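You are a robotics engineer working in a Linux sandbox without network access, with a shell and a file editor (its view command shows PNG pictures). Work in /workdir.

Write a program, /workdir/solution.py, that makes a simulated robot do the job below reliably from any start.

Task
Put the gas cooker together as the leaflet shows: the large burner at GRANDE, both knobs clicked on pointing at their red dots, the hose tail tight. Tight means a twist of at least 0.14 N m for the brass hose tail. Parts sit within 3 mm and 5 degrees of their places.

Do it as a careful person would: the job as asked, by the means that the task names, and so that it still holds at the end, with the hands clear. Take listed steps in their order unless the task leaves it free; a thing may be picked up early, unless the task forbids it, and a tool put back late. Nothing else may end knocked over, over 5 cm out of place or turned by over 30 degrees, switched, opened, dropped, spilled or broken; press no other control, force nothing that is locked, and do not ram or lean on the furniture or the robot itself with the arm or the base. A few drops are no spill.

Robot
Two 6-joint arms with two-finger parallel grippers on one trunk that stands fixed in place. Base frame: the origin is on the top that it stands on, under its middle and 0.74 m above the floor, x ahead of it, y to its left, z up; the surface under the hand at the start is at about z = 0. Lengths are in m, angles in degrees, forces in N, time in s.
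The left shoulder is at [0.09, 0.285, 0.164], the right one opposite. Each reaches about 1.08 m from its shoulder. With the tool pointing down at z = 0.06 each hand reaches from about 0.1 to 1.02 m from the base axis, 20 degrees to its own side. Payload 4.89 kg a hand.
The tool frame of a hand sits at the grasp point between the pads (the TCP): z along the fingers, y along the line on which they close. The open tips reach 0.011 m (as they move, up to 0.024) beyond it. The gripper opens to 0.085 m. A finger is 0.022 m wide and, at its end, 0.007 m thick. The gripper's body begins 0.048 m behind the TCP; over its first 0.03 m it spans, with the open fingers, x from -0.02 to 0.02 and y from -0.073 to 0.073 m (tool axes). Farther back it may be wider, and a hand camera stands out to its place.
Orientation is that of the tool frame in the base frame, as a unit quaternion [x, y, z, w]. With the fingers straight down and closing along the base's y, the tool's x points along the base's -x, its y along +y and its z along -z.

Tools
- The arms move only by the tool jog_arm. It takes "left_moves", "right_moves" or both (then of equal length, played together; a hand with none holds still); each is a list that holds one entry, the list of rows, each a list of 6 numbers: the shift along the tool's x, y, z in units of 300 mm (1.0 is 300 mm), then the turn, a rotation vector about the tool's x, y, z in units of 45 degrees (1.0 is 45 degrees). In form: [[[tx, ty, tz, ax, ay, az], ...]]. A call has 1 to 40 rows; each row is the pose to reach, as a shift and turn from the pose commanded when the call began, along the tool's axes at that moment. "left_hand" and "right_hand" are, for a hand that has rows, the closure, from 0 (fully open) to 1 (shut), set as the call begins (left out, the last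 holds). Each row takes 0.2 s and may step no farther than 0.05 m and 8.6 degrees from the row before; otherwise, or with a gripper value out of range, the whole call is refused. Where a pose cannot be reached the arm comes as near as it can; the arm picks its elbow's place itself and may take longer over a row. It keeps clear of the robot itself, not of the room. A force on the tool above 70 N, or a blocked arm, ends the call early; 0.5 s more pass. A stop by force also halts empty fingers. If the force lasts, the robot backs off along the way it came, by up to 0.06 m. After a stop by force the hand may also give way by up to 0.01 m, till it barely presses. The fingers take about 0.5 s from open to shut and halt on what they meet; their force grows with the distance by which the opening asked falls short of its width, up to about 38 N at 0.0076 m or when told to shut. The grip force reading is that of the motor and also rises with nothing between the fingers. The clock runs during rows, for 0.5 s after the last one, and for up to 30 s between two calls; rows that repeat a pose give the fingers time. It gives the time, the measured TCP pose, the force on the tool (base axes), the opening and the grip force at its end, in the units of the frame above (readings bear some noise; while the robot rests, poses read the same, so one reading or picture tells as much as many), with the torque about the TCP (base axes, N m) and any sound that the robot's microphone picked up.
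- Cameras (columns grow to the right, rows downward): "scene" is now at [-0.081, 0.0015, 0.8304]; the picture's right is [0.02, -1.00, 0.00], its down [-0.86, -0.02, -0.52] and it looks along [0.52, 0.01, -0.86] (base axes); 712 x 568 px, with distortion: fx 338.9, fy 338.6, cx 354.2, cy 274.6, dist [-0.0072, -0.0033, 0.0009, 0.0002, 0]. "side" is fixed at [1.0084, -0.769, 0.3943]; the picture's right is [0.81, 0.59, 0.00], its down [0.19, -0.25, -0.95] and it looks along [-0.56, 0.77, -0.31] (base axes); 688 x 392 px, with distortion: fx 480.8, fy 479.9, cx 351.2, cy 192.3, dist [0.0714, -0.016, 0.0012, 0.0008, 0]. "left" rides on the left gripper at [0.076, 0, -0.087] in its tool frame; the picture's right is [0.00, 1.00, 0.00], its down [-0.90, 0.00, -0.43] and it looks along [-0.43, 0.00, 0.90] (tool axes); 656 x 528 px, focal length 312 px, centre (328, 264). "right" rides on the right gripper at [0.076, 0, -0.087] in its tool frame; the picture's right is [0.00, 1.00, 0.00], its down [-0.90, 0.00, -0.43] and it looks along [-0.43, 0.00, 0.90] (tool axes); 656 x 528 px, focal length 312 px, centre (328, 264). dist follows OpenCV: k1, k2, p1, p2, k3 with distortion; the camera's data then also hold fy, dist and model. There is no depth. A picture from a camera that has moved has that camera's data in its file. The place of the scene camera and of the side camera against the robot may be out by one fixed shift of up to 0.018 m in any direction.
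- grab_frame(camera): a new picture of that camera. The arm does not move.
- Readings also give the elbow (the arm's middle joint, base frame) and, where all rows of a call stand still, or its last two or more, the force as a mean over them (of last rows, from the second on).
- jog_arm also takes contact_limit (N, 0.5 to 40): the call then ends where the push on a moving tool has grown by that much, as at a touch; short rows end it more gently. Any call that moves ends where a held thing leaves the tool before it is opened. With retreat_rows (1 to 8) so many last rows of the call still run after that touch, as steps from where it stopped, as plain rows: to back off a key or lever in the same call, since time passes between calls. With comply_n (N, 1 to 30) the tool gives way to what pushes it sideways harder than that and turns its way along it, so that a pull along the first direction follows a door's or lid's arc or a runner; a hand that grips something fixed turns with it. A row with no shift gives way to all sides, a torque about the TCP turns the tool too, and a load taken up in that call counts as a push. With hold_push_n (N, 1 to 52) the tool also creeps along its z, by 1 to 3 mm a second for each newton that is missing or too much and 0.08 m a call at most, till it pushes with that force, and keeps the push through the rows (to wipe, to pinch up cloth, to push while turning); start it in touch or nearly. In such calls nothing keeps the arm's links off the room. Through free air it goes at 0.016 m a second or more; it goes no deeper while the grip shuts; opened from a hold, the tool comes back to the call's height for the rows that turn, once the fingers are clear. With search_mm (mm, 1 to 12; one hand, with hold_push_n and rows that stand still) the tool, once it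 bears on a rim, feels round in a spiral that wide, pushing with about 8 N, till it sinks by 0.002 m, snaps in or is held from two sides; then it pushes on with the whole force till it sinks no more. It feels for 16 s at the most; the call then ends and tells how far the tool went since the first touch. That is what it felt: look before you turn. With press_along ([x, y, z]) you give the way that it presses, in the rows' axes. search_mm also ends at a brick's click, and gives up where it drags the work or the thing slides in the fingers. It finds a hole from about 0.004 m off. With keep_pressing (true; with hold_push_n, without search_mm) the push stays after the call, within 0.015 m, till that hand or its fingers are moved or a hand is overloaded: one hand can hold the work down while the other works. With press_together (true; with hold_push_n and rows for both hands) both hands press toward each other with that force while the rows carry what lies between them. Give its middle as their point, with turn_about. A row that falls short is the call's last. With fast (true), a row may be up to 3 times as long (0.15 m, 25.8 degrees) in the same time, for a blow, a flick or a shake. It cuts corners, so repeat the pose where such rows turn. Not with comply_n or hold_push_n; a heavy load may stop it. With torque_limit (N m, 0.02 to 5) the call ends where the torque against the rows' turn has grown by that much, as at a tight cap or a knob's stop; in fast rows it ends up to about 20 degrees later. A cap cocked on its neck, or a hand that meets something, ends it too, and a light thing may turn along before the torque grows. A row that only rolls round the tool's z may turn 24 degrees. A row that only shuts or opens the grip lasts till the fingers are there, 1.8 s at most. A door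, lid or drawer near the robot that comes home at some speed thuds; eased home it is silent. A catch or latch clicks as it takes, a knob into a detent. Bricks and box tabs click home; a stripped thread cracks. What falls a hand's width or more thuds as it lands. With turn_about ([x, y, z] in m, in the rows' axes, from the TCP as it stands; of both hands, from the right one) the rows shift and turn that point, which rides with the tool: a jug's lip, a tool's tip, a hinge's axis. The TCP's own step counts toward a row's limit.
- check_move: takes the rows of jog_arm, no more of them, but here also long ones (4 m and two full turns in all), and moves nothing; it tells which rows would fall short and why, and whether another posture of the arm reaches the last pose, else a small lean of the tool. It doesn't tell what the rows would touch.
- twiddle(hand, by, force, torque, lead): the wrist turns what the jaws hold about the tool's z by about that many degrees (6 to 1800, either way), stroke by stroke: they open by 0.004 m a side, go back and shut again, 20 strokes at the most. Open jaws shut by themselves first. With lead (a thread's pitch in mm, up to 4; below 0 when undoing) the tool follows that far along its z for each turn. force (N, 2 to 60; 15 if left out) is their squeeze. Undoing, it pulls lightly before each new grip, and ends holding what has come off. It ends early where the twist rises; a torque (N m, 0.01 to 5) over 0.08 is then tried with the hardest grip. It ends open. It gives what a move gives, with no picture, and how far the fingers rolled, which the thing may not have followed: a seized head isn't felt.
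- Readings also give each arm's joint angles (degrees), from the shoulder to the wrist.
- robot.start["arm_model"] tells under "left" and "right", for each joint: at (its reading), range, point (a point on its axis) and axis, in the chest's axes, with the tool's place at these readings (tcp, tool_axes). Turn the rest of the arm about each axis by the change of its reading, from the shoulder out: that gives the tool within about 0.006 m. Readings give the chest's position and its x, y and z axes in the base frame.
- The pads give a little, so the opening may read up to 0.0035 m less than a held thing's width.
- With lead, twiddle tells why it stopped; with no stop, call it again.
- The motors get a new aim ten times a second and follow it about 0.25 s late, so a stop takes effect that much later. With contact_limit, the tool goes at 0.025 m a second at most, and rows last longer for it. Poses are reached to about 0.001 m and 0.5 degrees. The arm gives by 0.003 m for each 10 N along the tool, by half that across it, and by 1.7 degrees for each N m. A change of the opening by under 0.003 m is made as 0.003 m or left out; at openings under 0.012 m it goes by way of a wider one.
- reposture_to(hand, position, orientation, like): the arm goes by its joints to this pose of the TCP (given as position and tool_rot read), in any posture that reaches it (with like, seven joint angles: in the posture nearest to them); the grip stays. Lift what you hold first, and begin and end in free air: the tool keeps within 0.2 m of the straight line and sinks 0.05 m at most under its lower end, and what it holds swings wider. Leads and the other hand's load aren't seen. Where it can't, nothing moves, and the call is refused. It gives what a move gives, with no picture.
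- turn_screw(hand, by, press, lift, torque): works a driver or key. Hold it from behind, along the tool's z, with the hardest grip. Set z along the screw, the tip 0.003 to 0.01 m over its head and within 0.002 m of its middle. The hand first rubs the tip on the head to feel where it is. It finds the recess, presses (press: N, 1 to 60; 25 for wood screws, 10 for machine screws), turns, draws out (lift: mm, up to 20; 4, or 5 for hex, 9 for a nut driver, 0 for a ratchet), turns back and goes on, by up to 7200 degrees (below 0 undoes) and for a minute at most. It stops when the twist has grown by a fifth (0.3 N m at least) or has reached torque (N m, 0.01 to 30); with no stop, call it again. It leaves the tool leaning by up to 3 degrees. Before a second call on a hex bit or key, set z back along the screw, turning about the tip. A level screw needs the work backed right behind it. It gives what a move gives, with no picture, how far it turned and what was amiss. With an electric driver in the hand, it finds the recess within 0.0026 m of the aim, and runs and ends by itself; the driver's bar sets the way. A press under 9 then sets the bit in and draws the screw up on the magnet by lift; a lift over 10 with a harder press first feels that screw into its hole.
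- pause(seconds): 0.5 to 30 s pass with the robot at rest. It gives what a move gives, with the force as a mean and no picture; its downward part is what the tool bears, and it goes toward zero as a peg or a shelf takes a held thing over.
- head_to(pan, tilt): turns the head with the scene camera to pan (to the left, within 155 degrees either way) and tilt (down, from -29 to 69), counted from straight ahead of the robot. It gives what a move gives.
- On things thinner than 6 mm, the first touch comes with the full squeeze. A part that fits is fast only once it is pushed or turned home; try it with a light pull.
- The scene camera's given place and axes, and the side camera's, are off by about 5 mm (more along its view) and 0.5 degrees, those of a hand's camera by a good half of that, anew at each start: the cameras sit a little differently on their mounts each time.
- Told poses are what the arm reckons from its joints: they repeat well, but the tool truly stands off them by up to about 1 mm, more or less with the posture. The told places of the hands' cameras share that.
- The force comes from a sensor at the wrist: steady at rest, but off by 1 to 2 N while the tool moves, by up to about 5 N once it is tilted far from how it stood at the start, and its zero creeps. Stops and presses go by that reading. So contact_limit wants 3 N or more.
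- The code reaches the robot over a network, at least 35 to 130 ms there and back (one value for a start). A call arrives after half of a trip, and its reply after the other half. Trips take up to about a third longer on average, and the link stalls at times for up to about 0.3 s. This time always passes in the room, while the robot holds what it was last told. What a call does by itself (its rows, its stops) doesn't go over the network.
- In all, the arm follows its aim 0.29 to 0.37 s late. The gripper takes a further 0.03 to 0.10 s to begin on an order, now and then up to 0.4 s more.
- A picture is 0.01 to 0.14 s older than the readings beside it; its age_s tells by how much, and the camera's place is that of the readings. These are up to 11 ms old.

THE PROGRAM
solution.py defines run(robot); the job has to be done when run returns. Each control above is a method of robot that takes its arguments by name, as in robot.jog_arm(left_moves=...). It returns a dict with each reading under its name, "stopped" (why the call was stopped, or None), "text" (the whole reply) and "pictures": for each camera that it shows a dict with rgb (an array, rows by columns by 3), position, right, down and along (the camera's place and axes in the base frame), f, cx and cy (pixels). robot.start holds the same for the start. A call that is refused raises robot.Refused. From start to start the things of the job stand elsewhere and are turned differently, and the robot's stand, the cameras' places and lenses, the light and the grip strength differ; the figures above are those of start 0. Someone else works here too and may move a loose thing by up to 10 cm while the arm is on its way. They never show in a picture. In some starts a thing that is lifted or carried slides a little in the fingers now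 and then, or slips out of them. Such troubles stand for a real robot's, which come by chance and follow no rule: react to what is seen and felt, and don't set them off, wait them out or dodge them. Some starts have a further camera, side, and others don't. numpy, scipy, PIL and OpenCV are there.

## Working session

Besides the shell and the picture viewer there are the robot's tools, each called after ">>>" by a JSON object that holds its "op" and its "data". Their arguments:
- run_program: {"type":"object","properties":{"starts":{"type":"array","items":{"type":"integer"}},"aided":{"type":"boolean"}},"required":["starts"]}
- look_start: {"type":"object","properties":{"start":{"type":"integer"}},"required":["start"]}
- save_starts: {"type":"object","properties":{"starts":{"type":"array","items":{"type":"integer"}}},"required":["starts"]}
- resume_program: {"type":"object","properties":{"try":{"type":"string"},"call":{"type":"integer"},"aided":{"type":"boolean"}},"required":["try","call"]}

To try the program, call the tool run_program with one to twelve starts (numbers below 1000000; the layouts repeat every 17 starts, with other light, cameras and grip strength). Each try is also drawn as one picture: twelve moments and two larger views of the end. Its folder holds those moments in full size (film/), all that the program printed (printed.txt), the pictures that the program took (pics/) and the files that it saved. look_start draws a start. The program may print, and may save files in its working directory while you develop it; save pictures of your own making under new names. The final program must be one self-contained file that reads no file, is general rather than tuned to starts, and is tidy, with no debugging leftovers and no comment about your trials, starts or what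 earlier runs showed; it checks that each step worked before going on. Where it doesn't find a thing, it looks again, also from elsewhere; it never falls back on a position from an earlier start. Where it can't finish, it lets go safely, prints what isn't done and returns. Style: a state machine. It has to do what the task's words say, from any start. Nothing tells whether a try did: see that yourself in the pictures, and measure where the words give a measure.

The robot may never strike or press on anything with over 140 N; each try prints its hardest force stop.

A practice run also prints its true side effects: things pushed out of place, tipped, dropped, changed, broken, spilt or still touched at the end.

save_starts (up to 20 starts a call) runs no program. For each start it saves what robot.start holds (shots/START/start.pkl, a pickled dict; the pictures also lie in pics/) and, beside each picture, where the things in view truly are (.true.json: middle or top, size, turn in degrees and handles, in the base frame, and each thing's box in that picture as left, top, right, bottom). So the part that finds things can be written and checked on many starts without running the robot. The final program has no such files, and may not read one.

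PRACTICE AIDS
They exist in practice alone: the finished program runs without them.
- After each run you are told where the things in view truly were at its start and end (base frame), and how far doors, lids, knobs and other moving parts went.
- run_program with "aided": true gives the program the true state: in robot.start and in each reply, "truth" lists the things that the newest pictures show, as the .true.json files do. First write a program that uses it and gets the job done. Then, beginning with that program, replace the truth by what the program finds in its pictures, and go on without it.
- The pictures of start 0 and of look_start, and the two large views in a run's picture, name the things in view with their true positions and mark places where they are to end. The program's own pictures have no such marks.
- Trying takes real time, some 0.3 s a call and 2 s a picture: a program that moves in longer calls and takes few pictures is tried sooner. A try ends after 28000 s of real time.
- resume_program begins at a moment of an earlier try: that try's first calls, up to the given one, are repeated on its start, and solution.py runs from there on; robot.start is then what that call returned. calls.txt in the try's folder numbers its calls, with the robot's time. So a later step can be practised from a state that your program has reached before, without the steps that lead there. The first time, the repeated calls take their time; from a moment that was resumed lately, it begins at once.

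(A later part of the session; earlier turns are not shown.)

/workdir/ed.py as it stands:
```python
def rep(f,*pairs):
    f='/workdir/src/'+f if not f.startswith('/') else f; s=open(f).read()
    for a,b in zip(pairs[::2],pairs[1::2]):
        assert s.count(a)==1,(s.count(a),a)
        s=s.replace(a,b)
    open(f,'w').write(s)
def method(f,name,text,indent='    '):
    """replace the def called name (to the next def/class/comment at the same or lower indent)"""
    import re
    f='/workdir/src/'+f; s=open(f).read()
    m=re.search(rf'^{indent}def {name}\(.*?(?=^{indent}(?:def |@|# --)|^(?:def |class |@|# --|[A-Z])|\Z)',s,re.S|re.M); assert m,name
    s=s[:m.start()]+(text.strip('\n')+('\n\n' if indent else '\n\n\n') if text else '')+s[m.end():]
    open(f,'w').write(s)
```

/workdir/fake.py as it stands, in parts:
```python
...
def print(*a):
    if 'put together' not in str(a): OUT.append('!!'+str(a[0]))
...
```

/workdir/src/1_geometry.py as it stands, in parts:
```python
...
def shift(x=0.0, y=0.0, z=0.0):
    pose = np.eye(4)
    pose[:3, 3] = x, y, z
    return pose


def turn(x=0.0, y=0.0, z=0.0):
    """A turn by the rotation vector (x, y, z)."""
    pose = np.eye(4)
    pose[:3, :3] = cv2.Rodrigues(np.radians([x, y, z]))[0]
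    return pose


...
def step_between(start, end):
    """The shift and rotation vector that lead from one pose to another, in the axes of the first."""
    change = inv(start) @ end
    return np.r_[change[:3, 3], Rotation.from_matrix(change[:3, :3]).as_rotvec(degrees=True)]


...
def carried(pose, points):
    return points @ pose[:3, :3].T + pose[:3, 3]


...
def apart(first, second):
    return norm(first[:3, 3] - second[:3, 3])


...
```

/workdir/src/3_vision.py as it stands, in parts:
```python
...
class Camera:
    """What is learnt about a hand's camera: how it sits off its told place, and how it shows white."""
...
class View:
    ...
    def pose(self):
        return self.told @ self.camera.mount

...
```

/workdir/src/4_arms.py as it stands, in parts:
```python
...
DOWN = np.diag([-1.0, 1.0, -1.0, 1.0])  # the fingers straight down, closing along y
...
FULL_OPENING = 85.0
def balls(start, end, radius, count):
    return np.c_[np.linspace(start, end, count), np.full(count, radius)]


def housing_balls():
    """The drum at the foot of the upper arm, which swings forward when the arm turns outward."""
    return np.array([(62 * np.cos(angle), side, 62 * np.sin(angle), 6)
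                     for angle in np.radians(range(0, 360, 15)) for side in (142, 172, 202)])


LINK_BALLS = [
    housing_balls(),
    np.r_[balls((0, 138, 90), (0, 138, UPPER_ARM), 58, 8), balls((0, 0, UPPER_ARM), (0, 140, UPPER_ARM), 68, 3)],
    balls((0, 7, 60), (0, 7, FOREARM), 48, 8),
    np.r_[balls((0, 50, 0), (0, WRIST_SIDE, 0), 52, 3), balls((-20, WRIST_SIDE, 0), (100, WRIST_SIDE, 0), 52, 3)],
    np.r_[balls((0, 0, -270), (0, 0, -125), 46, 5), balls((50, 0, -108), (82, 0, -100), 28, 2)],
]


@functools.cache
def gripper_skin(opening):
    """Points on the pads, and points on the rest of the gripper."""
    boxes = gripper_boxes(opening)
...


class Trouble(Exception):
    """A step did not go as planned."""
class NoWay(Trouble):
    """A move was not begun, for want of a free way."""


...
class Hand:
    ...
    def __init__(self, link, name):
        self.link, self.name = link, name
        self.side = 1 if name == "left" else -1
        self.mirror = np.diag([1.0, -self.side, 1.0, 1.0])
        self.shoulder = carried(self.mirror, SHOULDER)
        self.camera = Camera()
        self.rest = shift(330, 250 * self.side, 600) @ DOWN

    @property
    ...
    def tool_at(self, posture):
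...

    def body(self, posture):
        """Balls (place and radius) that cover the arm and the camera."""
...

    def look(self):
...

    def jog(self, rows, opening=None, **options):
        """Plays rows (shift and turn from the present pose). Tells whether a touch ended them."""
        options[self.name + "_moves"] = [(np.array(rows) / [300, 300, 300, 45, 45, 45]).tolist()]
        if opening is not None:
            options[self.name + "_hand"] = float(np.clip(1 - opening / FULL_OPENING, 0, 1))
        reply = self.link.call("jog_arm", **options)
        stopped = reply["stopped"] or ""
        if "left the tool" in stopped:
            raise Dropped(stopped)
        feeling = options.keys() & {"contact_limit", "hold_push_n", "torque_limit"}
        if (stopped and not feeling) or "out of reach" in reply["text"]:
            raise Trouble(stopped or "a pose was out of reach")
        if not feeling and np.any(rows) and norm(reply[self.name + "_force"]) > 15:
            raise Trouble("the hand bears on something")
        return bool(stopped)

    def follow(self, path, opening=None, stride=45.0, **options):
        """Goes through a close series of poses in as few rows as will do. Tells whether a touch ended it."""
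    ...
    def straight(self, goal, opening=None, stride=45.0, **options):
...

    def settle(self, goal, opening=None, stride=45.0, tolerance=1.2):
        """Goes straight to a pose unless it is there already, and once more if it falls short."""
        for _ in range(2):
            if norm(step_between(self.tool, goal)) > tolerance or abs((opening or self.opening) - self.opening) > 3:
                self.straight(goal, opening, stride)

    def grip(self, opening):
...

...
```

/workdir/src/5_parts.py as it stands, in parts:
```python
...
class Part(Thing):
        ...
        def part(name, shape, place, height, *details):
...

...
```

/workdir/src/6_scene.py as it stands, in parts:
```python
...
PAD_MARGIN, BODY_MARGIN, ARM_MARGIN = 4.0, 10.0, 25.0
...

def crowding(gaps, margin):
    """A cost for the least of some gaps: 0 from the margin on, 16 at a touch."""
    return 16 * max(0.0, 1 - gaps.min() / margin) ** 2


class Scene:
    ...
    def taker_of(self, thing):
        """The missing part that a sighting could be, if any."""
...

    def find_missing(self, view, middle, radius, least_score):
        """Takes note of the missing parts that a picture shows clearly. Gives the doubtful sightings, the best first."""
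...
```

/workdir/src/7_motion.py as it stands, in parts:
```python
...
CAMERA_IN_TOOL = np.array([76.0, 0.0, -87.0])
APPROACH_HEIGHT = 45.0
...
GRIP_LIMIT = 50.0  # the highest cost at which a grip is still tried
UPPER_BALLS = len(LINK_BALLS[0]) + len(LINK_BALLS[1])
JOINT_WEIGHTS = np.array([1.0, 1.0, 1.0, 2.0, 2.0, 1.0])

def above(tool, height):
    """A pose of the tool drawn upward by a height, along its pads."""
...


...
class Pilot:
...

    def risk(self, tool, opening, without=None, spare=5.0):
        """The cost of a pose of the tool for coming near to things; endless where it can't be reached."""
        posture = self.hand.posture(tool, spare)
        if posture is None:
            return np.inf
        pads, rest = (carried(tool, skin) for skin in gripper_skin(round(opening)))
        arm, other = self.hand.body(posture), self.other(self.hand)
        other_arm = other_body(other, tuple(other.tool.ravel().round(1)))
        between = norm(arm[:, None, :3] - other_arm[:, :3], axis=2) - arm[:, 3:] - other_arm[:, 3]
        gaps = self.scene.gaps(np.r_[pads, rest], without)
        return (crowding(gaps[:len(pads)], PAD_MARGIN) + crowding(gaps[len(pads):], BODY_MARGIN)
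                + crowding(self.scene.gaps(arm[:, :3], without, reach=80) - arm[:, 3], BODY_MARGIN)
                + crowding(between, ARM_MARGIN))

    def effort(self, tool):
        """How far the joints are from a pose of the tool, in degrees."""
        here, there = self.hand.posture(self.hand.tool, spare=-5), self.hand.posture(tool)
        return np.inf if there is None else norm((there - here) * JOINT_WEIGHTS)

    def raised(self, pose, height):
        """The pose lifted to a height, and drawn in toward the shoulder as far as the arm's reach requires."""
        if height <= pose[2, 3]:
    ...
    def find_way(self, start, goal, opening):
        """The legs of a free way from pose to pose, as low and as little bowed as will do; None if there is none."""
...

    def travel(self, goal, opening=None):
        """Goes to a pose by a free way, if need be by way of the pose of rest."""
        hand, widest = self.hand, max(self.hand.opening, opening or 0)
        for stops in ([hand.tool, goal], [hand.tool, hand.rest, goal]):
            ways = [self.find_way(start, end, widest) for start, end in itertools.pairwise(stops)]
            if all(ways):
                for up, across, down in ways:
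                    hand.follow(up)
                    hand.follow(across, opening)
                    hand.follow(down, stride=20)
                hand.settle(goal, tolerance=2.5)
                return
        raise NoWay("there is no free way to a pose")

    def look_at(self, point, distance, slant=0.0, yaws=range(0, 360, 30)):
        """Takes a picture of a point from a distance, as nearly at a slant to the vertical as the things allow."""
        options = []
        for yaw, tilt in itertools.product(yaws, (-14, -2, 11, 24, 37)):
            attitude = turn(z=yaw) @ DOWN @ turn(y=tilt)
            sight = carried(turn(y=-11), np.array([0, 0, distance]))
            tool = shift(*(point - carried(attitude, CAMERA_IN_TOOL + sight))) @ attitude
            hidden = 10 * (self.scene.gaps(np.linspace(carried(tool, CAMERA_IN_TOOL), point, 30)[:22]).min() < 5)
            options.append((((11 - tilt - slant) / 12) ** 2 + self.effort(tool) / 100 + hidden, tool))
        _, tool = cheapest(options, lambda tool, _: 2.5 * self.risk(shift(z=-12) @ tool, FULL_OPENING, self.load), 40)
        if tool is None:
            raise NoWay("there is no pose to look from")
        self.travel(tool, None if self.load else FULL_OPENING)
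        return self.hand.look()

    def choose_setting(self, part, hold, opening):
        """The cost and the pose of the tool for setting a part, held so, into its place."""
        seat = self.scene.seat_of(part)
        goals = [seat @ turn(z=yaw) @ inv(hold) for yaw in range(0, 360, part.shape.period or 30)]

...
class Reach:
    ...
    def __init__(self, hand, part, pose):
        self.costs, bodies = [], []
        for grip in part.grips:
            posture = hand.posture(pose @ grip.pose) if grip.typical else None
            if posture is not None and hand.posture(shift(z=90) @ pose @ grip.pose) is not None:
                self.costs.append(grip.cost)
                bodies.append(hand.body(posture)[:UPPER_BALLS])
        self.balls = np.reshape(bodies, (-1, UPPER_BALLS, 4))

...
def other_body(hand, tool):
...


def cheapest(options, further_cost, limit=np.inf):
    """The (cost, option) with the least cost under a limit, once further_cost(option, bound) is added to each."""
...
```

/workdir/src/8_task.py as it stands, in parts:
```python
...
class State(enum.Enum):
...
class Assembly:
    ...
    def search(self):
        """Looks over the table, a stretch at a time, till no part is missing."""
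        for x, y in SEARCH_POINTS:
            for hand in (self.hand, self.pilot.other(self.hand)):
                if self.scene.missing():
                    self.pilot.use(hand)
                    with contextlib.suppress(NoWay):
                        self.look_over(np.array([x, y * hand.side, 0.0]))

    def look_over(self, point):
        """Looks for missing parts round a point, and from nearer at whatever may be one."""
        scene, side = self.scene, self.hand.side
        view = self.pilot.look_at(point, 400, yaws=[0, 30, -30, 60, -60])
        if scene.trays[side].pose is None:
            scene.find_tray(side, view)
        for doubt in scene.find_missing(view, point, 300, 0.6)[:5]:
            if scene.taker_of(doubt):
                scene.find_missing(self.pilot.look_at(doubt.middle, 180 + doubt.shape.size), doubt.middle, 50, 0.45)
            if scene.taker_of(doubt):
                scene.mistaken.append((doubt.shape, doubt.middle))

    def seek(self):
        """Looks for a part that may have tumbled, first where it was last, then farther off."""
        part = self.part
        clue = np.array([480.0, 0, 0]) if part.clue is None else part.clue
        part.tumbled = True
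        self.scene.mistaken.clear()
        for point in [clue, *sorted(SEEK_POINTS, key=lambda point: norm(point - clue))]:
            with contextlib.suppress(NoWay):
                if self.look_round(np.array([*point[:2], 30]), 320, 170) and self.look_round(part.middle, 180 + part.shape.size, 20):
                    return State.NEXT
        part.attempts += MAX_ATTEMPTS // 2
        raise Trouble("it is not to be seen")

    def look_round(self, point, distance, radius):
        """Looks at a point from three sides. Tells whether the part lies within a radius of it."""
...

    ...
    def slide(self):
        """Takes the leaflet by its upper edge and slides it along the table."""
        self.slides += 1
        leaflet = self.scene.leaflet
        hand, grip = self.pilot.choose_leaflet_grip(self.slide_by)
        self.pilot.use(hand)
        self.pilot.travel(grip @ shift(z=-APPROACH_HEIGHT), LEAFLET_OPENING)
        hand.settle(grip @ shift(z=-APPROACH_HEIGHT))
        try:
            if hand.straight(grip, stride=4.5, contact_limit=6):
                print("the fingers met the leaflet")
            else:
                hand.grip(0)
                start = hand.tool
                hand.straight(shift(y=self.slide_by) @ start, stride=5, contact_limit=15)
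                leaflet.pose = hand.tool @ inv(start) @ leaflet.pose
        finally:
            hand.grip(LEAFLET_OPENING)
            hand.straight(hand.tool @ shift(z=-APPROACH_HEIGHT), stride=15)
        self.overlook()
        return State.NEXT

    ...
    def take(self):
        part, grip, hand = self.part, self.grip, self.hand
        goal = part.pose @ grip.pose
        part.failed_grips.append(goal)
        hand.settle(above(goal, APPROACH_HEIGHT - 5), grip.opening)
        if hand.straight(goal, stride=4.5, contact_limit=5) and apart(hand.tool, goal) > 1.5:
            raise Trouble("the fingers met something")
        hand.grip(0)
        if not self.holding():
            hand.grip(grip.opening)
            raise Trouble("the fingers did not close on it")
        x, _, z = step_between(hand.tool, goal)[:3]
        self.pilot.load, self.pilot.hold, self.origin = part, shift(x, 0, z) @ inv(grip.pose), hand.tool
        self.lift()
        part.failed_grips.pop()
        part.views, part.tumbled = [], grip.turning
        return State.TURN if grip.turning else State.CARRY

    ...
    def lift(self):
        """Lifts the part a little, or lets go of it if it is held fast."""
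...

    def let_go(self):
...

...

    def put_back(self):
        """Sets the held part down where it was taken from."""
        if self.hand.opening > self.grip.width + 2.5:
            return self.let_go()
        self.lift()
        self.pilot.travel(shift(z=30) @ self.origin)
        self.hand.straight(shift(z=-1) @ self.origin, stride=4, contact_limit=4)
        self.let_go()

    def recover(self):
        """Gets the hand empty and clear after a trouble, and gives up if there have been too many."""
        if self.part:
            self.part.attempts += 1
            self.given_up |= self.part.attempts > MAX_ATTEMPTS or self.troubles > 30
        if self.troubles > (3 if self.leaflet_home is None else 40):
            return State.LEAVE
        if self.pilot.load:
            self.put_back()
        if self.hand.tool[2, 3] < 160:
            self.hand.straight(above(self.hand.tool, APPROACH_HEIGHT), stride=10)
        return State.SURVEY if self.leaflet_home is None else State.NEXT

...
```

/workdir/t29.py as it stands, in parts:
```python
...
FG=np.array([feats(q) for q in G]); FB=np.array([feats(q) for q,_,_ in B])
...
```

```bash
cd /workdir && cat t30.py; echo ------; cat hook_self.py; echo -----; cat hook_tumble.py; echo ----; cat devwrap.py; echo; cat summ.py; cat src/2_shapes.py | sed -n 1,132p
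```

```text
exec(open('t29.py').read().split('def feats')[0])
def feats(q):
    b=h.body(q); n=np.cumsum([len(x) for x in LINK_BALLS]); up=b[n[0]:n[0]+8]; fore=b[n[1]:n[2]]; tl=b[n[3]:]
    T=h.tool_at(q); gr=np.c_[carried(T,np.vstack(gripper_skin(85))),np.zeros(sum(map(len,gripper_skin(85))))]
    base=balls((60,-420,0),(60,-420,164),75,5)
    g=lambda A,Bb:(norm(A[:,None,:3]-Bb[:,:3],axis=2)-A[:,3:]-Bb[:,3]).min()
    own=min(g(np.r_[gr,tl],np.r_[base,up,b[:72]]),999)
    return own,g(tl[5:],fore),g(tl[:5],fore),g(gr,fore),ROOM.distance(b[:,:3]).min(),q[4],q[0]
FG=np.array([feats(q) for q in G]); FB=np.array([feats(q) for q,_,_ in B])
print('own cam-fore tl-fore gr-fore room swing pan'); print(np.percentile(FG,[0,0.5,2,5],axis=0))
print(np.sort(FB[:,0]).round())
for (q,s,w),f in zip(B,FB):
    if f[0]>30: print(q.round(),s,f.round(),w[-9:])
print([q.round().tolist() for q,f in zip(G,FG) if q[4]<-56][:12])
------
def run(robot):
    a=_A[0]=Assembly(robot); p=a.pilot; rng=np.random.default_rng(1); out=[]
    for name in ('right','left'):
        h=p.hands[name]; p.use(h); p.travel(h.rest,85); q0=h.posture(h.tool); n=0
        while n<(700 if name=='right' else 200):
            sl=rng.uniform(0,100) if rng.random()<0.8 else rng.uniform(0,30); az=rng.uniform(0,2*np.pi)
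            T=h.mirror@shift(rng.uniform(100,520),rng.uniform(-640,200),rng.uniform(20,330))@turn(sl*np.cos(az),sl*np.sin(az))@turn(z=rng.uniform(-180,180))@DOWN@h.mirror
            q=h.posture(T)
            if q is None or p.risk(T,85)>8: continue
            qs=[q0+(q-q0)*s for s in np.linspace(0,1,17)[1:]]; Ts=[h.tool_at(x) for x in qs]
            rows=np.array([step_between(h.tool,x) for x in Ts])
            if norm(rows[:,3:],axis=1).max()>170: continue
            n+=1
            try: r=robot.check_move(**{name+'_moves':[(rows/[300,300,300,45,45,45]).tolist()]})['text']
            except robot.Refused as e: r='REFUSED '+str(e)
            out.append((name,qs,r))
    pickle.dump(out,open('self.pkl','wb'))
-----
import os,re
def DEVHOOK(a):
    m=re.search(r'start(\d+)',os.getcwd()); k=int(m.group(1)) if m else 0
    _log('CWD',os.getcwd())
    sets={1:(6,10,12),2:(4,11,12),3:(0,3,8),4:(7,10,11),5:(12,),6:(10,)}
    todo=[a.scene.parts[i] for i in sets.get(k//1000,())]
    carry=a.carry; rng=np.random.default_rng(k)
    def c():
        part,p=a.part,a.pilot
        if part not in todo: return carry()
        todo.remove(part); _ST[0]='HOOK'
        th=rng.choice([95,115,125]); opts=[]
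        for rank,spot in enumerate(a.scene.free_spots(part)[:4]):
            for yaw in range(0,360,30):
                for sg in (1,-1):
                    for h in (60,90,120):
                        for t in (th,th-20):
                            T=turn(z=yaw)@DOWN@turn(y=sg*t); c=carried(T@p.hold,part.shape.middle)
                            T=shift(spot[0]-c[0],spot[1]-c[1],h+spot[2])@T
                            opts.append((rank+h/30+(th-t)/4+p.effort(T)/200,T))
        c,T=cheapest(opts,lambda T,_:p.passing_risk(T,85)+p.risk(T,85,part,10),25)
        if T is None: return carry()
        p.travel(T); _log('DROP tilt',tilt_of(T@p.hold),T[:3,3]); a.origin=a.hand.tool; a.hand.grip(85)
        raise Dropped('hook')
    a.carry=c
----

# ---- development wrapper
import pickle, time
np.set_printoptions(precision=1, suppress=True, linewidth=200)
def _show(T): return "None" if T is None else f"({T[0,3]:.1f},{T[1,3]:.1f},{T[2,3]:.1f}) y{yaw_of(T):.1f} t{tilt_of(T):.1f}"
_LOG=open('log.txt','w'); _N=[0]; _SH=[]; _T0=time.process_time()
def _log(*a): print(*a,file=_LOG,flush=True)
_call=Link.call
def _c(self,control,**a):
    _N[0]+=1
    try: r=_call(self,control,**a)
    except Trouble as t: _log('   REFUSED',t); raise
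    h='left' if 'left_moves' in a or a.get('hand')=='left' else 'right'
    extra={k:v for k,v in a.items() if not k.endswith('_moves') and k not in('press_along','hand')}
    ex=[l for l in r['text'].split('\n') if not l.startswith(('left_','right_','chest','head pan','t:','left joints','right joints','hardest','stops so'))]
    _log(f"   #{_N[0]} t{r['t']:.0f} {control[:3]} {h[0]} n{len(a.get(h+'_moves',[[]])[0])}",{k:round(v,2) for k,v in extra.items()} or '',np.array(r[h+'_position'])*1000,'F',r[h+'_force'],'Tz',r[h+'_wrist_torque'][2],'w',round(r[h+'_width']*1000,1),'pan',r[h+'_joint angles'][0],'j7',r[h+'_joint angles'][6],ex or '')
    return r
Link.call=_c
_look=Hand.look
def _l(self):
    _N[0]+=1; v=_look(self); _SH.append(dict(n=_N[0],hand=self.name,told=v.told,tool=v.tool,opening=self.opening,mount=self.camera.mount,white=self.camera.white,focal=v.focal,middle=v.middle,state=_ST[0],png=cv2.imencode('.png',np.uint8(v.image))[1],things=[(getattr(t,'name',''),t.pose) for t in _A[0].scene.known()]))
    _log(f"   #{_N[0]} look {len(_SH)-1}"); return v
Hand.look=_l
_bf=best_fit
def best_fit(guesses,views,slack,others,spans,axes=None):
    first=guesses[0].pose if guesses else None
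    s,b=_bf(guesses,views,slack,others,spans,axes)
    if b is not None and not _Q[0] and (_ST[0].split()[0]!='SURVEY' or b.shape in(COOKER,LEAFLET,TRAY)): _log(f"     fit {'cooker' if b.shape is COOKER else ''} {s:.2f} v{len(views)}",_show(b.pose),'moved',step_between(first,b.pose) if axes is None else ('in axes',step_between(axes,b.pose@inv(first)@axes)))
    return s,b
_cg=Pilot.choose_grip
def _g(self,part,haste):
    t=time.process_time(); g=_cg(self,part,haste)
    if g: _log(f"     grip {'TURNING' if g.turning else ''} risk {self.taking_risk(part,g,0,99):.1f} slant {tilt_of(part.pose@g.pose@DOWN):.0f} own {g.cost:.1f} lean {tilt_of(g.pose@DOWN):.0f} yaw {yaw_of(part.pose@g.pose@DOWN):.0f} open {g.opening:.0f} cpu {time.process_time()-t:.1f}")
    return g
Pilot.choose_grip=_g
_ST=['']; _A=[None]; _Q=[0]
def _quiet(name):
    f=getattr(Scene,name)
    def g(self,part,*a):
        _Q[0]=1; r=f(self,part,*a); _Q[0]=0; _log('     ',name,round(float(r),2),_show(part.pose)); return r
    setattr(Scene,name,g)
_quiet('measure'); _quiet('find_tumbled'); _quiet('sight')
def _wrap(name):
    f=getattr(Assembly,name)
    def g(self):
        _ST[0]=name.upper()+' '+(self.part.name if self.part else ''); _log(_ST[0],f'cpu {time.process_time()-_T0:.0f}')
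        try: r=f(self)
        except Trouble as t: _log('  TROUBLE',t); raise
        if name=='survey':
            for t in self.scene.known(): _log('  ',getattr(t,'name',''),_show(t.pose))
            for h in self.pilot.hands.values(): _log('  mount',np.round(step_between(np.eye(4),h.camera.mount),2).tolist(),h.camera.white)
        if name=='inspect': _log('  inspected',[(p.name.split()[-1],np.round(self.scene.misfit(p),1).tolist()) for p in self.scene.parts if p.fitted])
        if name in('check','set','click','screw'): _log('  misfit',self.scene.misfit(self.part))
        return r
    setattr(Assembly,name,g)
for _s in State:
    if _s is not State.END: _wrap(_s.name.lower())
def run(robot):
    a=_A[0]=Assembly(robot)
    DEVHOOK(a)
    try: a.run()
    finally:
        pickle.dump(_SH,open('views.pkl','wb')); _log('END cpu',time.process_time()-_T0,[l for l in a.link.reading['text'].split('\n') if l.startswith(('hardest','stops so'))])
        for p in a.scene.parts:
            if p.fitted: _log('  final',p.name,a.scene.misfit(p))
def DEVHOOK(a): pass

import sys,glob,re
for d in sorted(glob.glob(f'/workdir/runs/{sys.argv[1]}_start*'),key=lambda s:int(s.split('start')[-1])):
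    try: L=open(d+'/log.txt').read().split('\n')
    except FileNotFoundError: print(d,'no log'); continue
    k=int(d.split('start')[-1]); st=''; out=[]
    for i,l in enumerate(L):
        if l[:1].isupper(): st=' '.join(l.split()[:-2]).replace('the ','').replace("burner's ",'').replace('burner ','')
        if 'TROUBLE' in l or 'REFUSED' in l: out.append(f'\n    {i+1} {st}: {l.strip()[8:90]}')
        if re.search('thud|crack|scrape|clatter|blocked',l): out.append(f'\n    {i+1} {st}: {l[l.find("[\'"):][:120]}')
        m=re.search(r"in axes', array\(\[(.*?)\]",l)
    fin=[[float(x) for x in l[l.find('[')+1:-1].split()] for l in L if l.startswith('  final')]
    t=[l.split()[1] for l in L if l.startswith('   #') and ' t' in l][-1]
    print(k,f'(L{k%17})',t,len(fin),[round(max(abs(f[j]) for f in fin),1) for j in range(4)] if fin else '',''.join(out))

# ---------------------------------------------------------------- the things of the job

PLATE_TOP = 66.0
TRAY_FLOOR = 4.0
GRANDE, CHICO = -1, 1  # the side of the cooker's x on which each burner lies
SOCKET = {side: (88.0 * side, 26.0) for side in (GRANDE, CHICO)}
SPINDLE = {side: (45.0 * side, -82.0) for side in (GRANDE, CHICO)}
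RED_DOT = {side: (45.0 * side, -59.1) for side in (GRANDE, CHICO)}
INLET = (130.0, 134.0)
BOARD = shift(z=3) @ turn(y=-120)  # the leaflet's board: x runs up its slope, z into it
BOARD_LENGTH = 302.0
QUARTERS = [turn(z=angle) for angle in (45, 135, 225, 315)]


def cooker_shape():
    solids = [Box((-180, 180), (-110, 110), (0, 59.5)), Box((-174, 174), (-104, 104), (0, PLATE_TOP)),
              Box((125, 135), (110, 139), (30, 60)),
              Lathe([(0, 60), (9.5, 60), (9.5, 67.4), (6, 68), (6, 76), (4.9, 78), (0, 78)], INLET)]
    edges = [circle(9.45, 67.4, INLET, 1.5), circle(6, 76, INLET, 1.5), circle(4.9, 78, INLET, 1.5)]
    for side, bore in ((GRANDE, 13.95), (CHICO, 10.95)):
        solids.append(Lathe([(bore - 1.55, 60), (19, 60), (19, 73.2), (18.3, 74), (bore, 74),
                             (bore - 1.55, 72.3)], SOCKET[side]))
        solids.append(Lathe([(0, 60), (3, 60), (3, 77.9), (2, 79.3), (0, 79.3)], SPINDLE[side]))
        edges += [circle(19, 73.2, SOCKET[side]), circle(bore, 74, SOCKET[side]),
                  circle(bore - 1.55, 72.3, SOCKET[side]), circle(2.93, 66.4, SOCKET[side]),
                  circle(2.86, 66.2, RED_DOT[side]), circle(2.94, 77.9, SPINDLE[side])]
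    spots = [("white", list(itertools.product((-165, -110, 0, 110, 165), (-95, -45, 95), [PLATE_TOP]))),
             ("brass", dots(6.5, 68, 6, INLET))]
    return Shape(solids, edges, spots, period=360, outline=frame((-180, 180), (-110, 110), 59.7, spacing=7, corner=14))


def tray_shape():
    solids = [Box((-165, 165), (-115, 115), (0, TRAY_FLOOR))]
    for side in (-1, 1):
        solids += [Box((-165, 165), (111 * side, 115 * side), (0, 13)),
                   Box((161 * side, 165 * side), (-115, 115), (0, 13))]
    spots = [("teal", frame((-155, 155), (-105, 105), TRAY_FLOOR, spacing=45)[:, :3])]
    return Shape(solids, [frame((-165, 165), (-115, 115), 12, spacing=7, corner=12)], spots, period=180)


def leaflet_shape():
    """The leaning board on its stand, facing along x, with the origin under the middle of its lower edge."""
    solids = [Box((0, BOARD_LENGTH), (-210, 210), (0, 3), BOARD), Box((-193, 0), (-210, 210), (0, 3))]
    outline = frame((0, BOARD_LENGTH), (-211, 211), 0, spacing=8)
    margin = frame((3, BOARD_LENGTH - 3), (-207, 207), 0, spacing=30)[:, :3]
    return Shape(solids, [moved(BOARD, outline)], [("white", carried(BOARD, margin))], period=360)


def dish_shape():
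    outline = [(19.7, 0), (49, 0), (52, 3), (52, 12), (49, 12), (49, 5), (46, 2), (19.7, 2)]
    edges = [circle(52.05, 11.9), circle(48.95, 11.9), circle(45.85, 2), circle(19.7, 1.8), circle(49, 0, spacing=6)]
    return Shape([Lathe(outline)], edges, [("steel", np.vstack([dots(r, z) for r in (27, 42) for z in (0, 2)]))])


def head_shape(r):
    outline = [(0, 0), (r * 0.45, 0), (r * 0.45, 7), (r, 12), (r, 23), (r - 4, 23), (r - 5, 22), (r - 5, 16), (0, 16)]
    edges = [circle(r, 23), circle(r - 4, 23), circle(r - 5.1, 21.9), circle(r, 11.8), circle(r * 0.45, 0)]
    spots = np.r_[dots(r - 2.5, 23), dots(r - 8, 19), dots(r - 3, 11), dots(r * 0.45, 3)]
    return Shape([Lathe(outline)], edges, [("steel", spots)], outline=flanks(r, (13, 22), 4))


def ring_shape(r):
    outline = [(r - 10, 0), (r - 5.5, 0), (r - 5.5, 6), (r, 6), (r, 14.2), (r - 1, 15), (r - 9, 15),
               (r - 10.1, 13.6)]
    edges = [circle(r, 14.2), circle(r - 9, 15), circle(r - 10.1, 13.6), circle(r, 6.1), circle(r - 5.5, 0), circle(r - 10, 0)]
    return Shape([Lathe(outline)], edges, [("brass", np.r_[dots(r - 4.5, 15, 12), dots(r - 2.5, 6), dots(r - 7.5, 0)])])


def cap_shape(r):
    outline = [(0, 0), (r - 12, 0), (r - 12, 6), (r, 6), (r, 12.2), (r * 0.6, 13.4), (0, 14)]
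    edges = [circle(r, 12.25), circle(r, 5.85), circle(r - 12, 0)]
    spots = np.r_[dots(r - 4, 13, 12), dots(r * 0.4, 14, 6), dots(r - 4, 6, 12), dots(r * 0.3, 0, 6)]
    return Shape([Lathe(outline)], edges, [("black", spots)], outline=np.r_[flanks(r, (6, 12), 2), flanks(r - 12, (0, 6), 2)])


def support_shape():
    """The pan support, turned as it stands on the cooker: its arms lie on the diagonals."""
    solids = [Lathe([(53.5, 0), (60, 0), (60, 7), (53.5, 7)])]
    edges = [circle(59.6, 6.8), circle(53.55, 6.6), circle(60, 0), circle(53.45, 1.5)]
    spots = [dots(56.7, 7, 16), dots(56.7, 0, 16)]
    for quarter in QUARTERS:
        solids += [Box((54, 63), (-2.5, 2.5), (0, 46), quarter), Box((30, 70), (-2.3, 2.3), (45, 53), quarter)]
        edges += [moved(quarter, segment((32, y, z), (68, y, z))) for y in (-2.5, 2.5) for z in (45.2, 52.8)]
        spots += [carried(quarter, segment((32, 0, z), (68, 0, z), 9)[:, :3]) for z in (45, 53)]
    return Shape(solids, edges, [("black", np.vstack(spots))], period=90)


def knob_shape():
    """The knob, with its white mark toward +y."""
    solids = [Lathe([(0, 0), (16, 0), (16, 7), (7, 10), (0, 10)]), Box((-6, 6), (-15, 15), (0, 21))]
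    edges = [circle(16, 7.05), circle(15.9, 0.3), frame((-5.95, 5.95), (-15, 15), 21, 2, corner=1.5),
             frame((-1.5, 1.5), (2.7, 14.6), 22.05, 1.5), circle(3.6, 0)]
    edges += [segment((x, y, 11), (x, y, 20)) for x in (-5.8, 5.8) for y in (-14.8, 14.8)]
    spots = [("black", np.r_[dots(11, 9, 2), [(0, -5, 22), (0, -10, 22)], dots(11, 0, 6), dots(6, 16, 2)]),
             ("bright", [(0, y, 22) for y in (5, 8, 11)])]
    return Shape(solids, edges, spots, period=360, outline=flanks(16, (1, 6)))


def tail_shape():
    outline = [(0, 0), (11.4, 0), (11.3, 12.4), (4.5, 16), (4.8, 32), (4, 37.5), (0, 37.5)]
    edges = [circle(11.4, 0, spacing=2), circle(11.2, 12.45, spacing=2), circle(4.05, 37.5, spacing=1),
             circle(2.43, 37.6, spacing=1), circle(6, 0)]
    spots = np.r_[dots(8, 14.5), dots(3.3, 37.5, 4), dots(11.4, 6), dots(4.6, 22, 6), dots(4.8, 31, 6)]
    sides = np.r_[flanks(11.3, (1, 12)), flanks(4.5, (19, 35))]
    return Shape([Lathe(outline)], edges, [("brass", spots)], outline=sides, clarity=0.6)


COOKER, TRAY, LEAFLET = cooker_shape(), tray_shape(), leaflet_shape()
DISH, SUPPORT, KNOB, TAIL = dish_shape(), support_shape(), knob_shape(), tail_shape()
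BURNER_RADIUS = {GRANDE: 27, CHICO: 20}
HEAD = {side: head_shape(r) for side, r in BURNER_RADIUS.items()}
RING = {side: ring_shape(r) for side, r in BURNER_RADIUS.items()}
CAP = {side: cap_shape(r + 1) for side, r in BURNER_RADIUS.items()}
# The robot's trunk, and with a margin the wall and its key cabinet behind the right shoulder.
ROOM = Thing(Shape([Box((-130, 40), (-45, 45), (0, 950)), Box((-600, -135), (-900, -495), (0, 1200)),
                    Box((-600, -175), (-900, -425), (640, 1200))], [segment((0, 0, 0), (0, 0, 1500), 100)]), np.eye(4))


def tip_reach(opening):
    """How far the finger tips stand out beyond the tool's origin."""
    return np.sqrt(56.8 ** 2 - (37 - (85 - opening) / 2) ** 2) - 32.8


def gripper_boxes(opening):
    """Pads first, then the fingers' links and the palm, in the tool's frame."""
    tip, half = tip_reach(opening), opening / 2
    pads = [Box((-11, 11), (half * side, (half + 7.5) * side), (tip - 38, tip)) for side in (-1, 1)]
    links = [Box((-14, 14), ((half + 2) * side, (half + 18) * side), (tip - 60, tip - 30)) for side in (-1, 1)]
    knuckles = Box((-20, 20), (-43 - 0.36 * opening, 43 + 0.36 * opening), (-100, tip - 58))
    return pads + links + [knuckles]
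```

```bash
cd /workdir && grep -n -m6 -B3 -A3 "reach" runs/022_start2010/log.txt | cut -c1-420 | head -50; grep -n "TROUBLE" runs/022_start4008/log.txt | head; sed -n 1,60p src/1_geometry.py | grep -n "import\|^def "
```

```text
326-   #155 t308 jog r n3 {'right_hand': 1.0} [ 446.4 -384.6   30.6] F [-0.2, -0.1, 0.7] Tz 0.02 w 53.9 pan -14.6 j7 45.2 
327-   #156 t310 jog r n4 {'contact_limit': 15} [ 445.7 -384.6   50.2] F [0.1, -0.2, -0.8] Tz -0.03 w 53.9 pan -14.6 j7 45.2 
328-   #157 t314 jog r n4  [ 445.3 -385.4  170.1] F [-0.1, 0.0, -0.7] Tz -0.03 w 53.9 pan -14.7 j7 45.1 
329:   #158 t317 jog r n17  [ 251.2 -372.7   85.3] F [0.3, -1.3, -2.7] Tz -0.04 w 53.9 pan -51.4 j7 13.5 ["right hand out of reach, approached as far as the arm can: row 10 (row 10: the arm would meet the robot's body; short by 0.014 m and 7.0 degrees)"]
330-RECOVER the large flame ring cpu 50
331:   #159 t318 jog r n4 {'contact_limit': 15} [ 251.3 -372.5   85. ] F [0.2, -1.3, -2.8] Tz -0.04 w 53.9 pan -51.3 j7 13.5 ["right hand out of reach, approached as far as the arm can: row 1 (row 1: the arm would meet the robot's body; short by 0.004 m and 0.0 degrees)"]
332:  TROUBLE a pose was out of reach
333-RECOVER the large flame ring cpu 50
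334:   #160 t319 jog r n4 {'contact_limit': 15} [ 251.3 -372.5   85. ] F [0.1, -1.2, -2.8] Tz -0.06 w 53.9 pan -51.3 j7 13.5 ["right hand out of reach, approached as far as the arm can: row 1 (row 1: the arm would meet the robot's body; short by 0.005 m and 0.0 degrees)"]
335:  TROUBLE a pose was out of reach
336-RECOVER the large flame ring cpu 50
337:   #161 t320 jog r n4 {'contact_limit': 15} [ 251.3 -372.5   85. ] F [0.2, -1.3, -2.7] Tz -0.05 w 53.9 pan -51.3 j7 13.5 ["right hand out of reach, approached as far as the arm can: row 1 (row 1: the arm would meet the robot's body; short by 0.005 m and 0.0 degrees)"]
338-  TROUBLE a pose was out of reach
339-RECOVER the large flame ring cpu 50
340-   #162 t321 jog r n4 {'contact_limit': 15} [ 251.3 -372.5   85. ] F [0.2, -1.1, -2.8] Tz -0.05 w 53.9 pan -51.3 j7 13.5 ["right hand out of reach, approached as far as the arm can: row 1 (row 1: the arm would meet the robot's body; short by 0.005 m and 0.0 degrees)"]
175:  TROUBLE the fingers met something
402:  TROUBLE a pose was out of reach
405:  TROUBLE a pose was out of reach
408:  TROUBLE a pose was out of reach
411:  TROUBLE a pose was out of reach
414:  TROUBLE a pose was out of reach
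417:  TROUBLE a pose was out of reach
420:  TROUBLE a pose was out of reach
423:  TROUBLE a pose was out of reach
426:  TROUBLE a pose was out of reach
6:import contextlib
7:import enum
8:import functools
9:import itertools
10:from dataclasses import dataclass, field
12:import cv2
13:import numpy as np
14:from numpy.linalg import inv, norm
15:from scipy.spatial.transform import Rotation
20:def shift(x=0.0, y=0.0, z=0.0):
26:def turn(x=0.0, y=0.0, z=0.0):
33:def step(six):
37:def step_between(start, end):
43:def line(start, end, spacing=8.0):
50:def carried(pose, points):
54:def yaw_of(pose):
58:def tilt_of(pose):
```

```bash
cd /workdir && grep -n -B8 "TROUBLE the fingers met\|met the leaflet" runs/022_start4008/log.txt | cut -c1-360 | head -40; grep -n "^def \|^class \|    def " src/1_geometry.py src/3_vision.py; cat ed.py
```

```text
167-   #80 t158 jog l n3 {'left_hand': 0.34} [524.5 275.5  83.3] F [0.9, -0.1, -0.5] Tz 0.0 w 56.3 pan 0.5 j7 0.4 
168-   #81 look 24
169-      sight 1.0 (525.4,274.7,4.7) y0.0 t0.9
170-      measure 1.0 (525.5,274.9,4.6) y0.0 t0.9
171-     grip  risk 0.2 slant 1 own 0.0 lean 0 yaw 0 open 56 cpu 0.0
172-TAKE the small burner head cpu 27
173-   #82 t160 jog l n2 {'left_hand': 0.34} [525.5 274.4  77.5] F [0.7, 0.2, -0.3] Tz 0.01 w 56.3 pan 1.8 j7 1.7 
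174-   #83 t163 jog l n9 {'contact_limit': 5} [525.  274.4  39.9] F [0.5, 0.8, 0.4] Tz 0.01 w 56.3 pan 1.7 j7 2.1 ["stopped in row 9 (left hand): the force on the tool changed by as much as was asked; the commanded pose now lies on the row's line, as far along as the tool got"]
175:  TROUBLE the fingers met something
src/1_geometry.py:20:def shift(x=0.0, y=0.0, z=0.0):
src/1_geometry.py:26:def turn(x=0.0, y=0.0, z=0.0):
src/1_geometry.py:33:def step(six):
src/1_geometry.py:37:def step_between(start, end):
src/1_geometry.py:43:def line(start, end, spacing=8.0):
src/1_geometry.py:50:def carried(pose, points):
src/1_geometry.py:54:def yaw_of(pose):
src/1_geometry.py:58:def tilt_of(pose):
src/1_geometry.py:62:def levelled(pose):
src/1_geometry.py:66:def apart(first, second):
src/1_geometry.py:70:def wrapped(angle, period=360):
src/1_geometry.py:74:class Box:
src/1_geometry.py:77:    def __init__(self, x, y, z, pose=np.eye(4)):
src/1_geometry.py:83:    def distance(self, points):
src/1_geometry.py:89:    def skin(self, spacing):
src/1_geometry.py:96:class Lathe:
src/1_geometry.py:102:    def __init__(self, outline, at=(0, 0)):
src/1_geometry.py:113:    def distance(self, points):
src/1_geometry.py:121:def circle(r, z, at=(0, 0), spacing=2.5):
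src/1_geometry.py:128:def segment(start, end, spacing=2.5):
src/1_geometry.py:136:def frame(x, y, z, spacing=2.5, corner=0.0):
src/1_geometry.py:143:def flanks(r, z, spacing=2.5):
src/1_geometry.py:148:def moved(pose, edges):
src/1_geometry.py:152:def dots(r, z, count=8, at=(0, 0)):
src/1_geometry.py:157:class Shape:
src/1_geometry.py:163:    def __init__(self, solids, edges=(), spots=(), period=0, outline=np.empty((0, 6)), clarity=1.0):
src/1_geometry.py:174:    def distance(self, points):
src/1_geometry.py:179:class Thing:
src/1_geometry.py:183:    def distance(self, points):
src/1_geometry.py:187:    def middle(self):
src/3_vision.py:19:def sampled(image, pixels, interpolation=cv2.INTER_LINEAR):
src/3_vision.py:27:def sight_lines(points, eye, steps=SIGHT_STEPS):
src/3_vision.py:33:def showing(thing, eye):
src/3_vision.py:43:def features(thing, eye):
src/3_vision.py:45:    def facing(rows):
src/3_vision.py:54:class Camera:
src/3_vision.py:60:class View:
src/3_vision.py:63:    def __init__(self, picture, camera, tool, opening):
src/3_vision.py:74:    def pose(self):
src/3_vision.py:77:    def pixels(self, local):
src/3_vision.py:81:    def across(self, local, directions):
src/3_vision.py:86:    def within(self, pixels):
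src/3_vision.py:91:    def sees(self, points, thing, others=()):
src/3_vision.py:100:    def edges_seen(self, thing, others):
src/3_vision.py:105:    def edge_map(self, blur):
src/3_vision.py:114:    def colour_map(self, colour):
src/3_vision.py:123:    def edge_fit(self, local, directions, blur):
src/3_vision.py:129:    def find_edges(self, edges, span):
src/3_vision.py:147:def colour_scores(spots, view, places):
src/3_vision.py:158:def edge_scores(edges, view, places, blur):
src/3_vision.py:166:def grid(x, y, heights, spacing):
src/3_vision.py:171:def scores(shape, view, places, attitudes, spacing, count):
src/3_vision.py:186:def scan(shape, views, places, attitudes, spacing, count=1):
src/3_vision.py:196:def agreement(thing, views, others):
src/3_vision.py:211:def match(thing, views, others=()):
src/3_vision.py:217:def evidence(thing, views, others):
src/3_vision.py:223:def refine(thing, views, slack, others=(), spans=(4, 2.5, 1.5), axes=None, mount_slack=None):
src/3_vision.py:235:    def adopt(values):
src/3_vision.py:240:    def misses(values):
src/3_vision.py:259:def best_fit(guesses, views, slack, others, spans, axes=None):
src/3_vision.py:267:def polish(thing, views, others):
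def rep(f,*pairs):
    f='/workdir/src/'+f if not f.startswith('/') else f; s=open(f).read()
    for a,b in zip(pairs[::2],pairs[1::2]):
        assert s.count(a)==1,(s.count(a),a)
        s=s.replace(a,b)
    open(f,'w').write(s)
def method(f,name,text,indent='    '):
    """replace the def called name (to the next def/class/comment at the same or lower indent)"""
    import re
    f='/workdir/src/'+f; s=open(f).read()
    m=re.search(rf'^{indent}def {name}\(.*?(?=^{indent}(?:def |@|# --)|^(?:def |class |@|# --|[A-Z])|\Z)',s,re.S|re.M); assert m,name
    s=s[:m.start()]+(text.strip('\n')+('\n\n' if indent else '\n\n\n') if text else '')+s[m.end():]
    open(f,'w').write(s)
```

```bash
cd /workdir && cp -r src /tmp/src_023 && cat > e31.py <<'EOF'
from ed import *
rep('1_geometry.py','from scipy.spatial.transform import Rotation','from scipy.spatial.distance import cdist\nfrom scipy.spatial.transform import Rotation')
rep('4_arms.py',
'''def housing_balls():''','''def clearance(first, second):
    """The least gap between two sets of balls."""
    return (cdist(first[:, :3], second[:, :3]) - first[:, 3:] - second[:, 3]).min()


def housing_balls():''',
'''    np.r_[balls((0, 0, -270), (0, 0, -125), 46, 5), balls((50, 0, -108), (82, 0, -100), 28, 2)],
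]
''','''    np.r_[balls((0, 0, -270), (0, 0, -125), 46, 5), balls((50, 0, -108), (82, 0, -100), 28, 2)],
]
ELBOW_BALL, WRIST_BALL, TOOL_BALL = np.cumsum([len(link) for link in LINK_BALLS])[1:4]  # where each stretch begins
''',
'''    """A move was not begun, for want of a free way."""
''','''    """A move could not be made, for want of a free way."""
''',
'''        self.camera = Camera()
        self.rest = shift(330, 250 * self.side, 600) @ DOWN
''','''        self.column = balls(self.shoulder * (1, 1, 0), self.shoulder, 75, 5)
        self.camera = Camera()
        self.rest = shift(330, 250 * self.side, 600) @ DOWN
        self.barred = []  # postures at which the arm has fallen short
''',
'''        if (stopped and not feeling) or "out of reach" in reply["text"]:
            raise Trouble(stopped or "a pose was out of reach")
''','''        if "out of reach" in reply["text"]:
            raise NoWay("the arm fell short of a pose")
        if stopped and not feeling:
            raise Trouble(stopped)
''',
'''    def settle(self, goal''','''    def feel(self, goal, force):
        """Goes gently straight to a pose. Tells whether a touch has twice held it up."""
        return all(self.straight(goal, stride=4.5, contact_limit=force) and apart(self.tool, goal) > 1.5 for _ in range(2))

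    def settle(self, goal''')
rep('6_scene.py','''def crowding(gaps, margin):
    """A cost for the least of some gaps: 0 from the margin on, 16 at a touch."""
    return 16 * max(0.0, 1 - gaps.min() / margin) ** 2''','''def crowding(gaps, margin):
    """A cost for the least of some gaps: 0 from the margin on, 16 at a touch."""
    return 16 * max(0.0, 1 - np.min(gaps) / margin) ** 2''')
rep('7_motion.py','UPPER_BALLS = len(LINK_BALLS[0]) + len(LINK_BALLS[1])\n','',
'''hand.body(posture)[:UPPER_BALLS]''','hand.body(posture)[:ELBOW_BALL]','(-1, UPPER_BALLS, 4)','(-1, ELBOW_BALL, 4)')
method('7_motion.py','risk','''
    def risk(self, tool, opening, without=None, spare=5.0):
        """The cost of a pose of the tool for coming near to things; endless where it can't be reached."""
        posture = self.hand.posture(tool, spare)
        if posture is None:
            return np.inf
        pads, rest = (carried(tool, skin) for skin in gripper_skin(round(opening)))
        arm, gaps = self.hand.body(posture), self.scene.gaps(np.r_[pads, rest], without)
        return (crowding(gaps[:len(pads)], PAD_MARGIN) + crowding(gaps[len(pads):], BODY_MARGIN)
                + crowding(self.scene.gaps(arm[:, :3], without, reach=80) - arm[:, 3], BODY_MARGIN)
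                + self.own_risk(arm, np.r_[pads[::4], rest])
                + sum(100 for barred in self.hand.barred if norm(posture - barred) < 12))

    def own_risk(self, arm, gripper):
        """The cost of an arm's coming near to the other one, and of its gripper's coming near to itself."""
        other, gripper = self.other(self.hand), np.pad(gripper, ((0, 0), (0, 1)))
        shoulder = np.r_[self.hand.column, arm[:ELBOW_BALL]]
        return (crowding(clearance(arm, other_body(other, tuple(other.tool.ravel().round(1)))), ARM_MARGIN)
                + crowding(clearance(np.r_[gripper, arm[TOOL_BALL:]], shoulder) - 27, 10)
                + crowding(clearance(gripper, arm[ELBOW_BALL:WRIST_BALL]) - 12, 8))
''')
method('7_motion.py','travel','''
    def travel(self, goal, opening=None):
        """Goes to a pose by a free way, if need be by way of the pose of rest."""
        hand, widest = self.hand, max(self.hand.opening, opening or 0)
        for stops in ([goal], [hand.rest, goal]) * 2:
            ways = [self.find_way(start, end, widest) for start, end in itertools.pairwise([hand.tool, *stops])]
            if all(ways) and all(self.take_way(*way, opening) for way in ways):
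                hand.settle(goal, tolerance=2.5)
                return
        raise NoWay("there is no free way to a pose")

    def take_way(self, up, across, down, opening):
        """Follows the legs of a way. Where the arm falls short, it comes back and tells so."""
        hand, path = self.hand, [self.hand.tool, *up, *across, *down]
        try:
            hand.follow(up)
            hand.follow(across, opening)
            hand.follow(down, stride=20)
        except NoWay:
            reached = np.argmin([norm(step_between(hand.tool, pose)) for pose in path])
            hand.barred.append(hand.posture(path[reached], spare=-5))
            hand.follow(path[:max(reached, 1)][::-1], stride=20)
            return False
        return True
''')
method('7_motion.py','look_at','''
    def look_at(self, point, distance, slant=0.0, yaws=range(0, 360, 30)):
        """Takes a picture of a point, as nearly from a distance and at a slant to the vertical as the things allow."""
        def risk(tool, _):
            hidden = self.scene.gaps(np.linspace(carried(tool, CAMERA_IN_TOOL), point, 30)[:22]).min() < 5
            return 10 * hidden + 2.5 * self.risk(shift(z=-12) @ tool, FULL_OPENING, self.load)

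        options = []
        for yaw, tilt, farther in itertools.product(yaws, (-14, -2, 11, 24, 37), (0, 50, 120)):
            attitude = turn(z=yaw) @ DOWN @ turn(y=tilt)
            sight = carried(turn(y=-11), np.array([0, 0, distance + farther]))
            tool = shift(*(point - carried(attitude, CAMERA_IN_TOOL + sight))) @ attitude
            options.append((((11 - tilt - slant) / 12) ** 2 + farther / 8 + self.effort(tool) / 100, tool))
        _, tool = cheapest(options, risk, 40)
        if tool is None:
            raise NoWay("there is no pose to look from")
        self.travel(tool, None if self.load else FULL_OPENING)
        return self.hand.look()
''')
rep('8_task.py','''            if scene.taker_of(doubt):
                scene.find_missing(self.pilot.look_at(doubt.middle, 180 + doubt.shape.size), doubt.middle, 50, 0.45)
            if scene.taker_of(doubt):
                scene.mistaken.append((doubt.shape, doubt.middle))
''','''            if scene.taker_of(doubt):
                self.look_closer(doubt)

    def look_closer(self, doubt):
        """Settles whether a sighting is a missing part. One that the arm can't get near to yet is taken for true."""
        scene = self.scene
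        try:
            scene.find_missing(self.pilot.look_at(doubt.middle, 180 + doubt.shape.size), doubt.middle, 50, 0.45)
        except NoWay:
            scene.taker_of(doubt).pose = doubt.pose
        if scene.taker_of(doubt):
            scene.mistaken.append((doubt.shape, doubt.middle))
''',
'''                if self.look_round(np.array([*point[:2], 30]), 320, 170) and self.look_round(part.middle, 180 + part.shape.size, 20):
                    return State.NEXT
''','''                if self.look_round(np.array([*point[:2], 30]), 320, 170):
                    self.look_round(part.middle, 180 + part.shape.size, 20)
            if part.pose is not None:
                return State.NEXT
''',
'''            if hand.straight(grip, stride=4.5, contact_limit=6):''','''            if hand.feel(grip, 5):''',
'''        if hand.straight(goal, stride=4.5, contact_limit=5) and apart(hand.tool, goal) > 1.5:''','''        if hand.feel(goal, 5):''',
'''            self.hand.straight(above(self.hand.tool, APPROACH_HEIGHT), stride=10)
''','''            with contextlib.suppress(NoWay):
                self.hand.straight(above(self.hand.tool, APPROACH_HEIGHT), stride=10)
''')
method('8_task.py','put_back','''
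    def put_back(self):
        """Sets the held part down where it was taken from or, if there is no way back, right under the hand."""
        hand, goal = self.hand, self.origin
        if hand.opening < self.grip.width + 2.5:
            try:
                self.lift()
                self.pilot.travel(shift(z=30) @ goal)
            except NoWay:
                goal, self.part.tumbled = shift(z=-hand.tool[2, 3]) @ hand.tool, True
            with contextlib.suppress(NoWay):
                hand.straight(shift(z=-1) @ goal, stride=4, contact_limit=4)
        self.let_go()
''')
EOF
python3 e31.py && cat > t31.py <<'EOF'
exec(open('t29.py').read().split('def feats')[0])
import time
def own(q):
    arm=h.body(q); T=h.tool_at(q); pads,rest=(carried(T,s) for s in gripper_skin(85))
    g=np.pad(np.r_[pads[::4],rest],((0,0),(0,1)))
    return crowding(clearance(np.r_[g,arm[TOOL_BALL:]],np.r_[h.column,arm[:ELBOW_BALL]])-27,10)+crowding(clearance(g,arm[ELBOW_BALL:WRIST_BALL])-12,8)
t=time.time(); FG=np.array([own(q) for q in G]); print((time.time()-t)/len(G),len(G),(FG>8).mean(),(FG>16).mean())
FB=np.array([own(q) for q,_,_ in B]); print(np.sort(FB).round())
for (q,s,w),f in zip(B,FB):
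    if f<16: print(q.round(),s,round(f),w[-30:])
EOF
python3 t31.py; head -12 t29.py
```

```text
0.00036217036070647064 2700 0.020370370370370372 0.013703703703703704
[  0.   0.   0.  13.  24.  30.  39.  40.  48.  54.  64.  65.  65.  67.  68.  71.  75.  76.  77.  77.  79.  83.  96. 104. 120. 126. 129. 133. 134. 136. 142. 154. 154. 175. 177. 187. 213. 215. 217.
 223. 228. 230. 236. 245. 251. 260. 290. 293. 358. 386. 432. 459. 489.]
[ 55.  21.  69.  17.   3. -87.] 0.044 0 e arm would meet the other arm
[ 51.  20.  59.  33.   4. -76.] 0.012 0 e arm would meet the other arm
[ 54.  20.  73.   1. -12.  50.] 0.043 0 e arm would meet the other arm
[ 13. -65. 137.  -2.  -1. -51.] 0.011 13 rm would meet the robot's body
from t28 import *
G=[];B=[]
for nm,qs,r in D:
    m=re.search(r'short: row (\d+)',r); k=int(m.group(1))-1 if m else 16
    G+=qs[max(0,k-3):k]
    if m: B.append((qs[k],re.search(r'short by ([\d.]+)',r).group(1),re.search(r'\(row \d+: ([^;]*)',r).group(1)))
def feats(q):
    b=h.body(q); n=np.cumsum([len(x) for x in LINK_BALLS]); up=b[n[0]:n[0]+8]; fore=b[n[1]:n[2]]; wr=b[n[2]:n[3]]; tl=b[n[3]:]
    base=balls((60,-420,0),(60,-420,164),75,5)
    g=lambda A,Bb:(norm(A[:,None,:3]-Bb[:,:3],axis=2)-A[:,3:]-Bb[:,3]).min()
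    ends=np.r_[wr,tl]
    return g(wr,base),g(tl,base),g(wr,b[:72]),g(wr,up),g(tl,up),g(tl,fore),g(fore,base),q[2]
```

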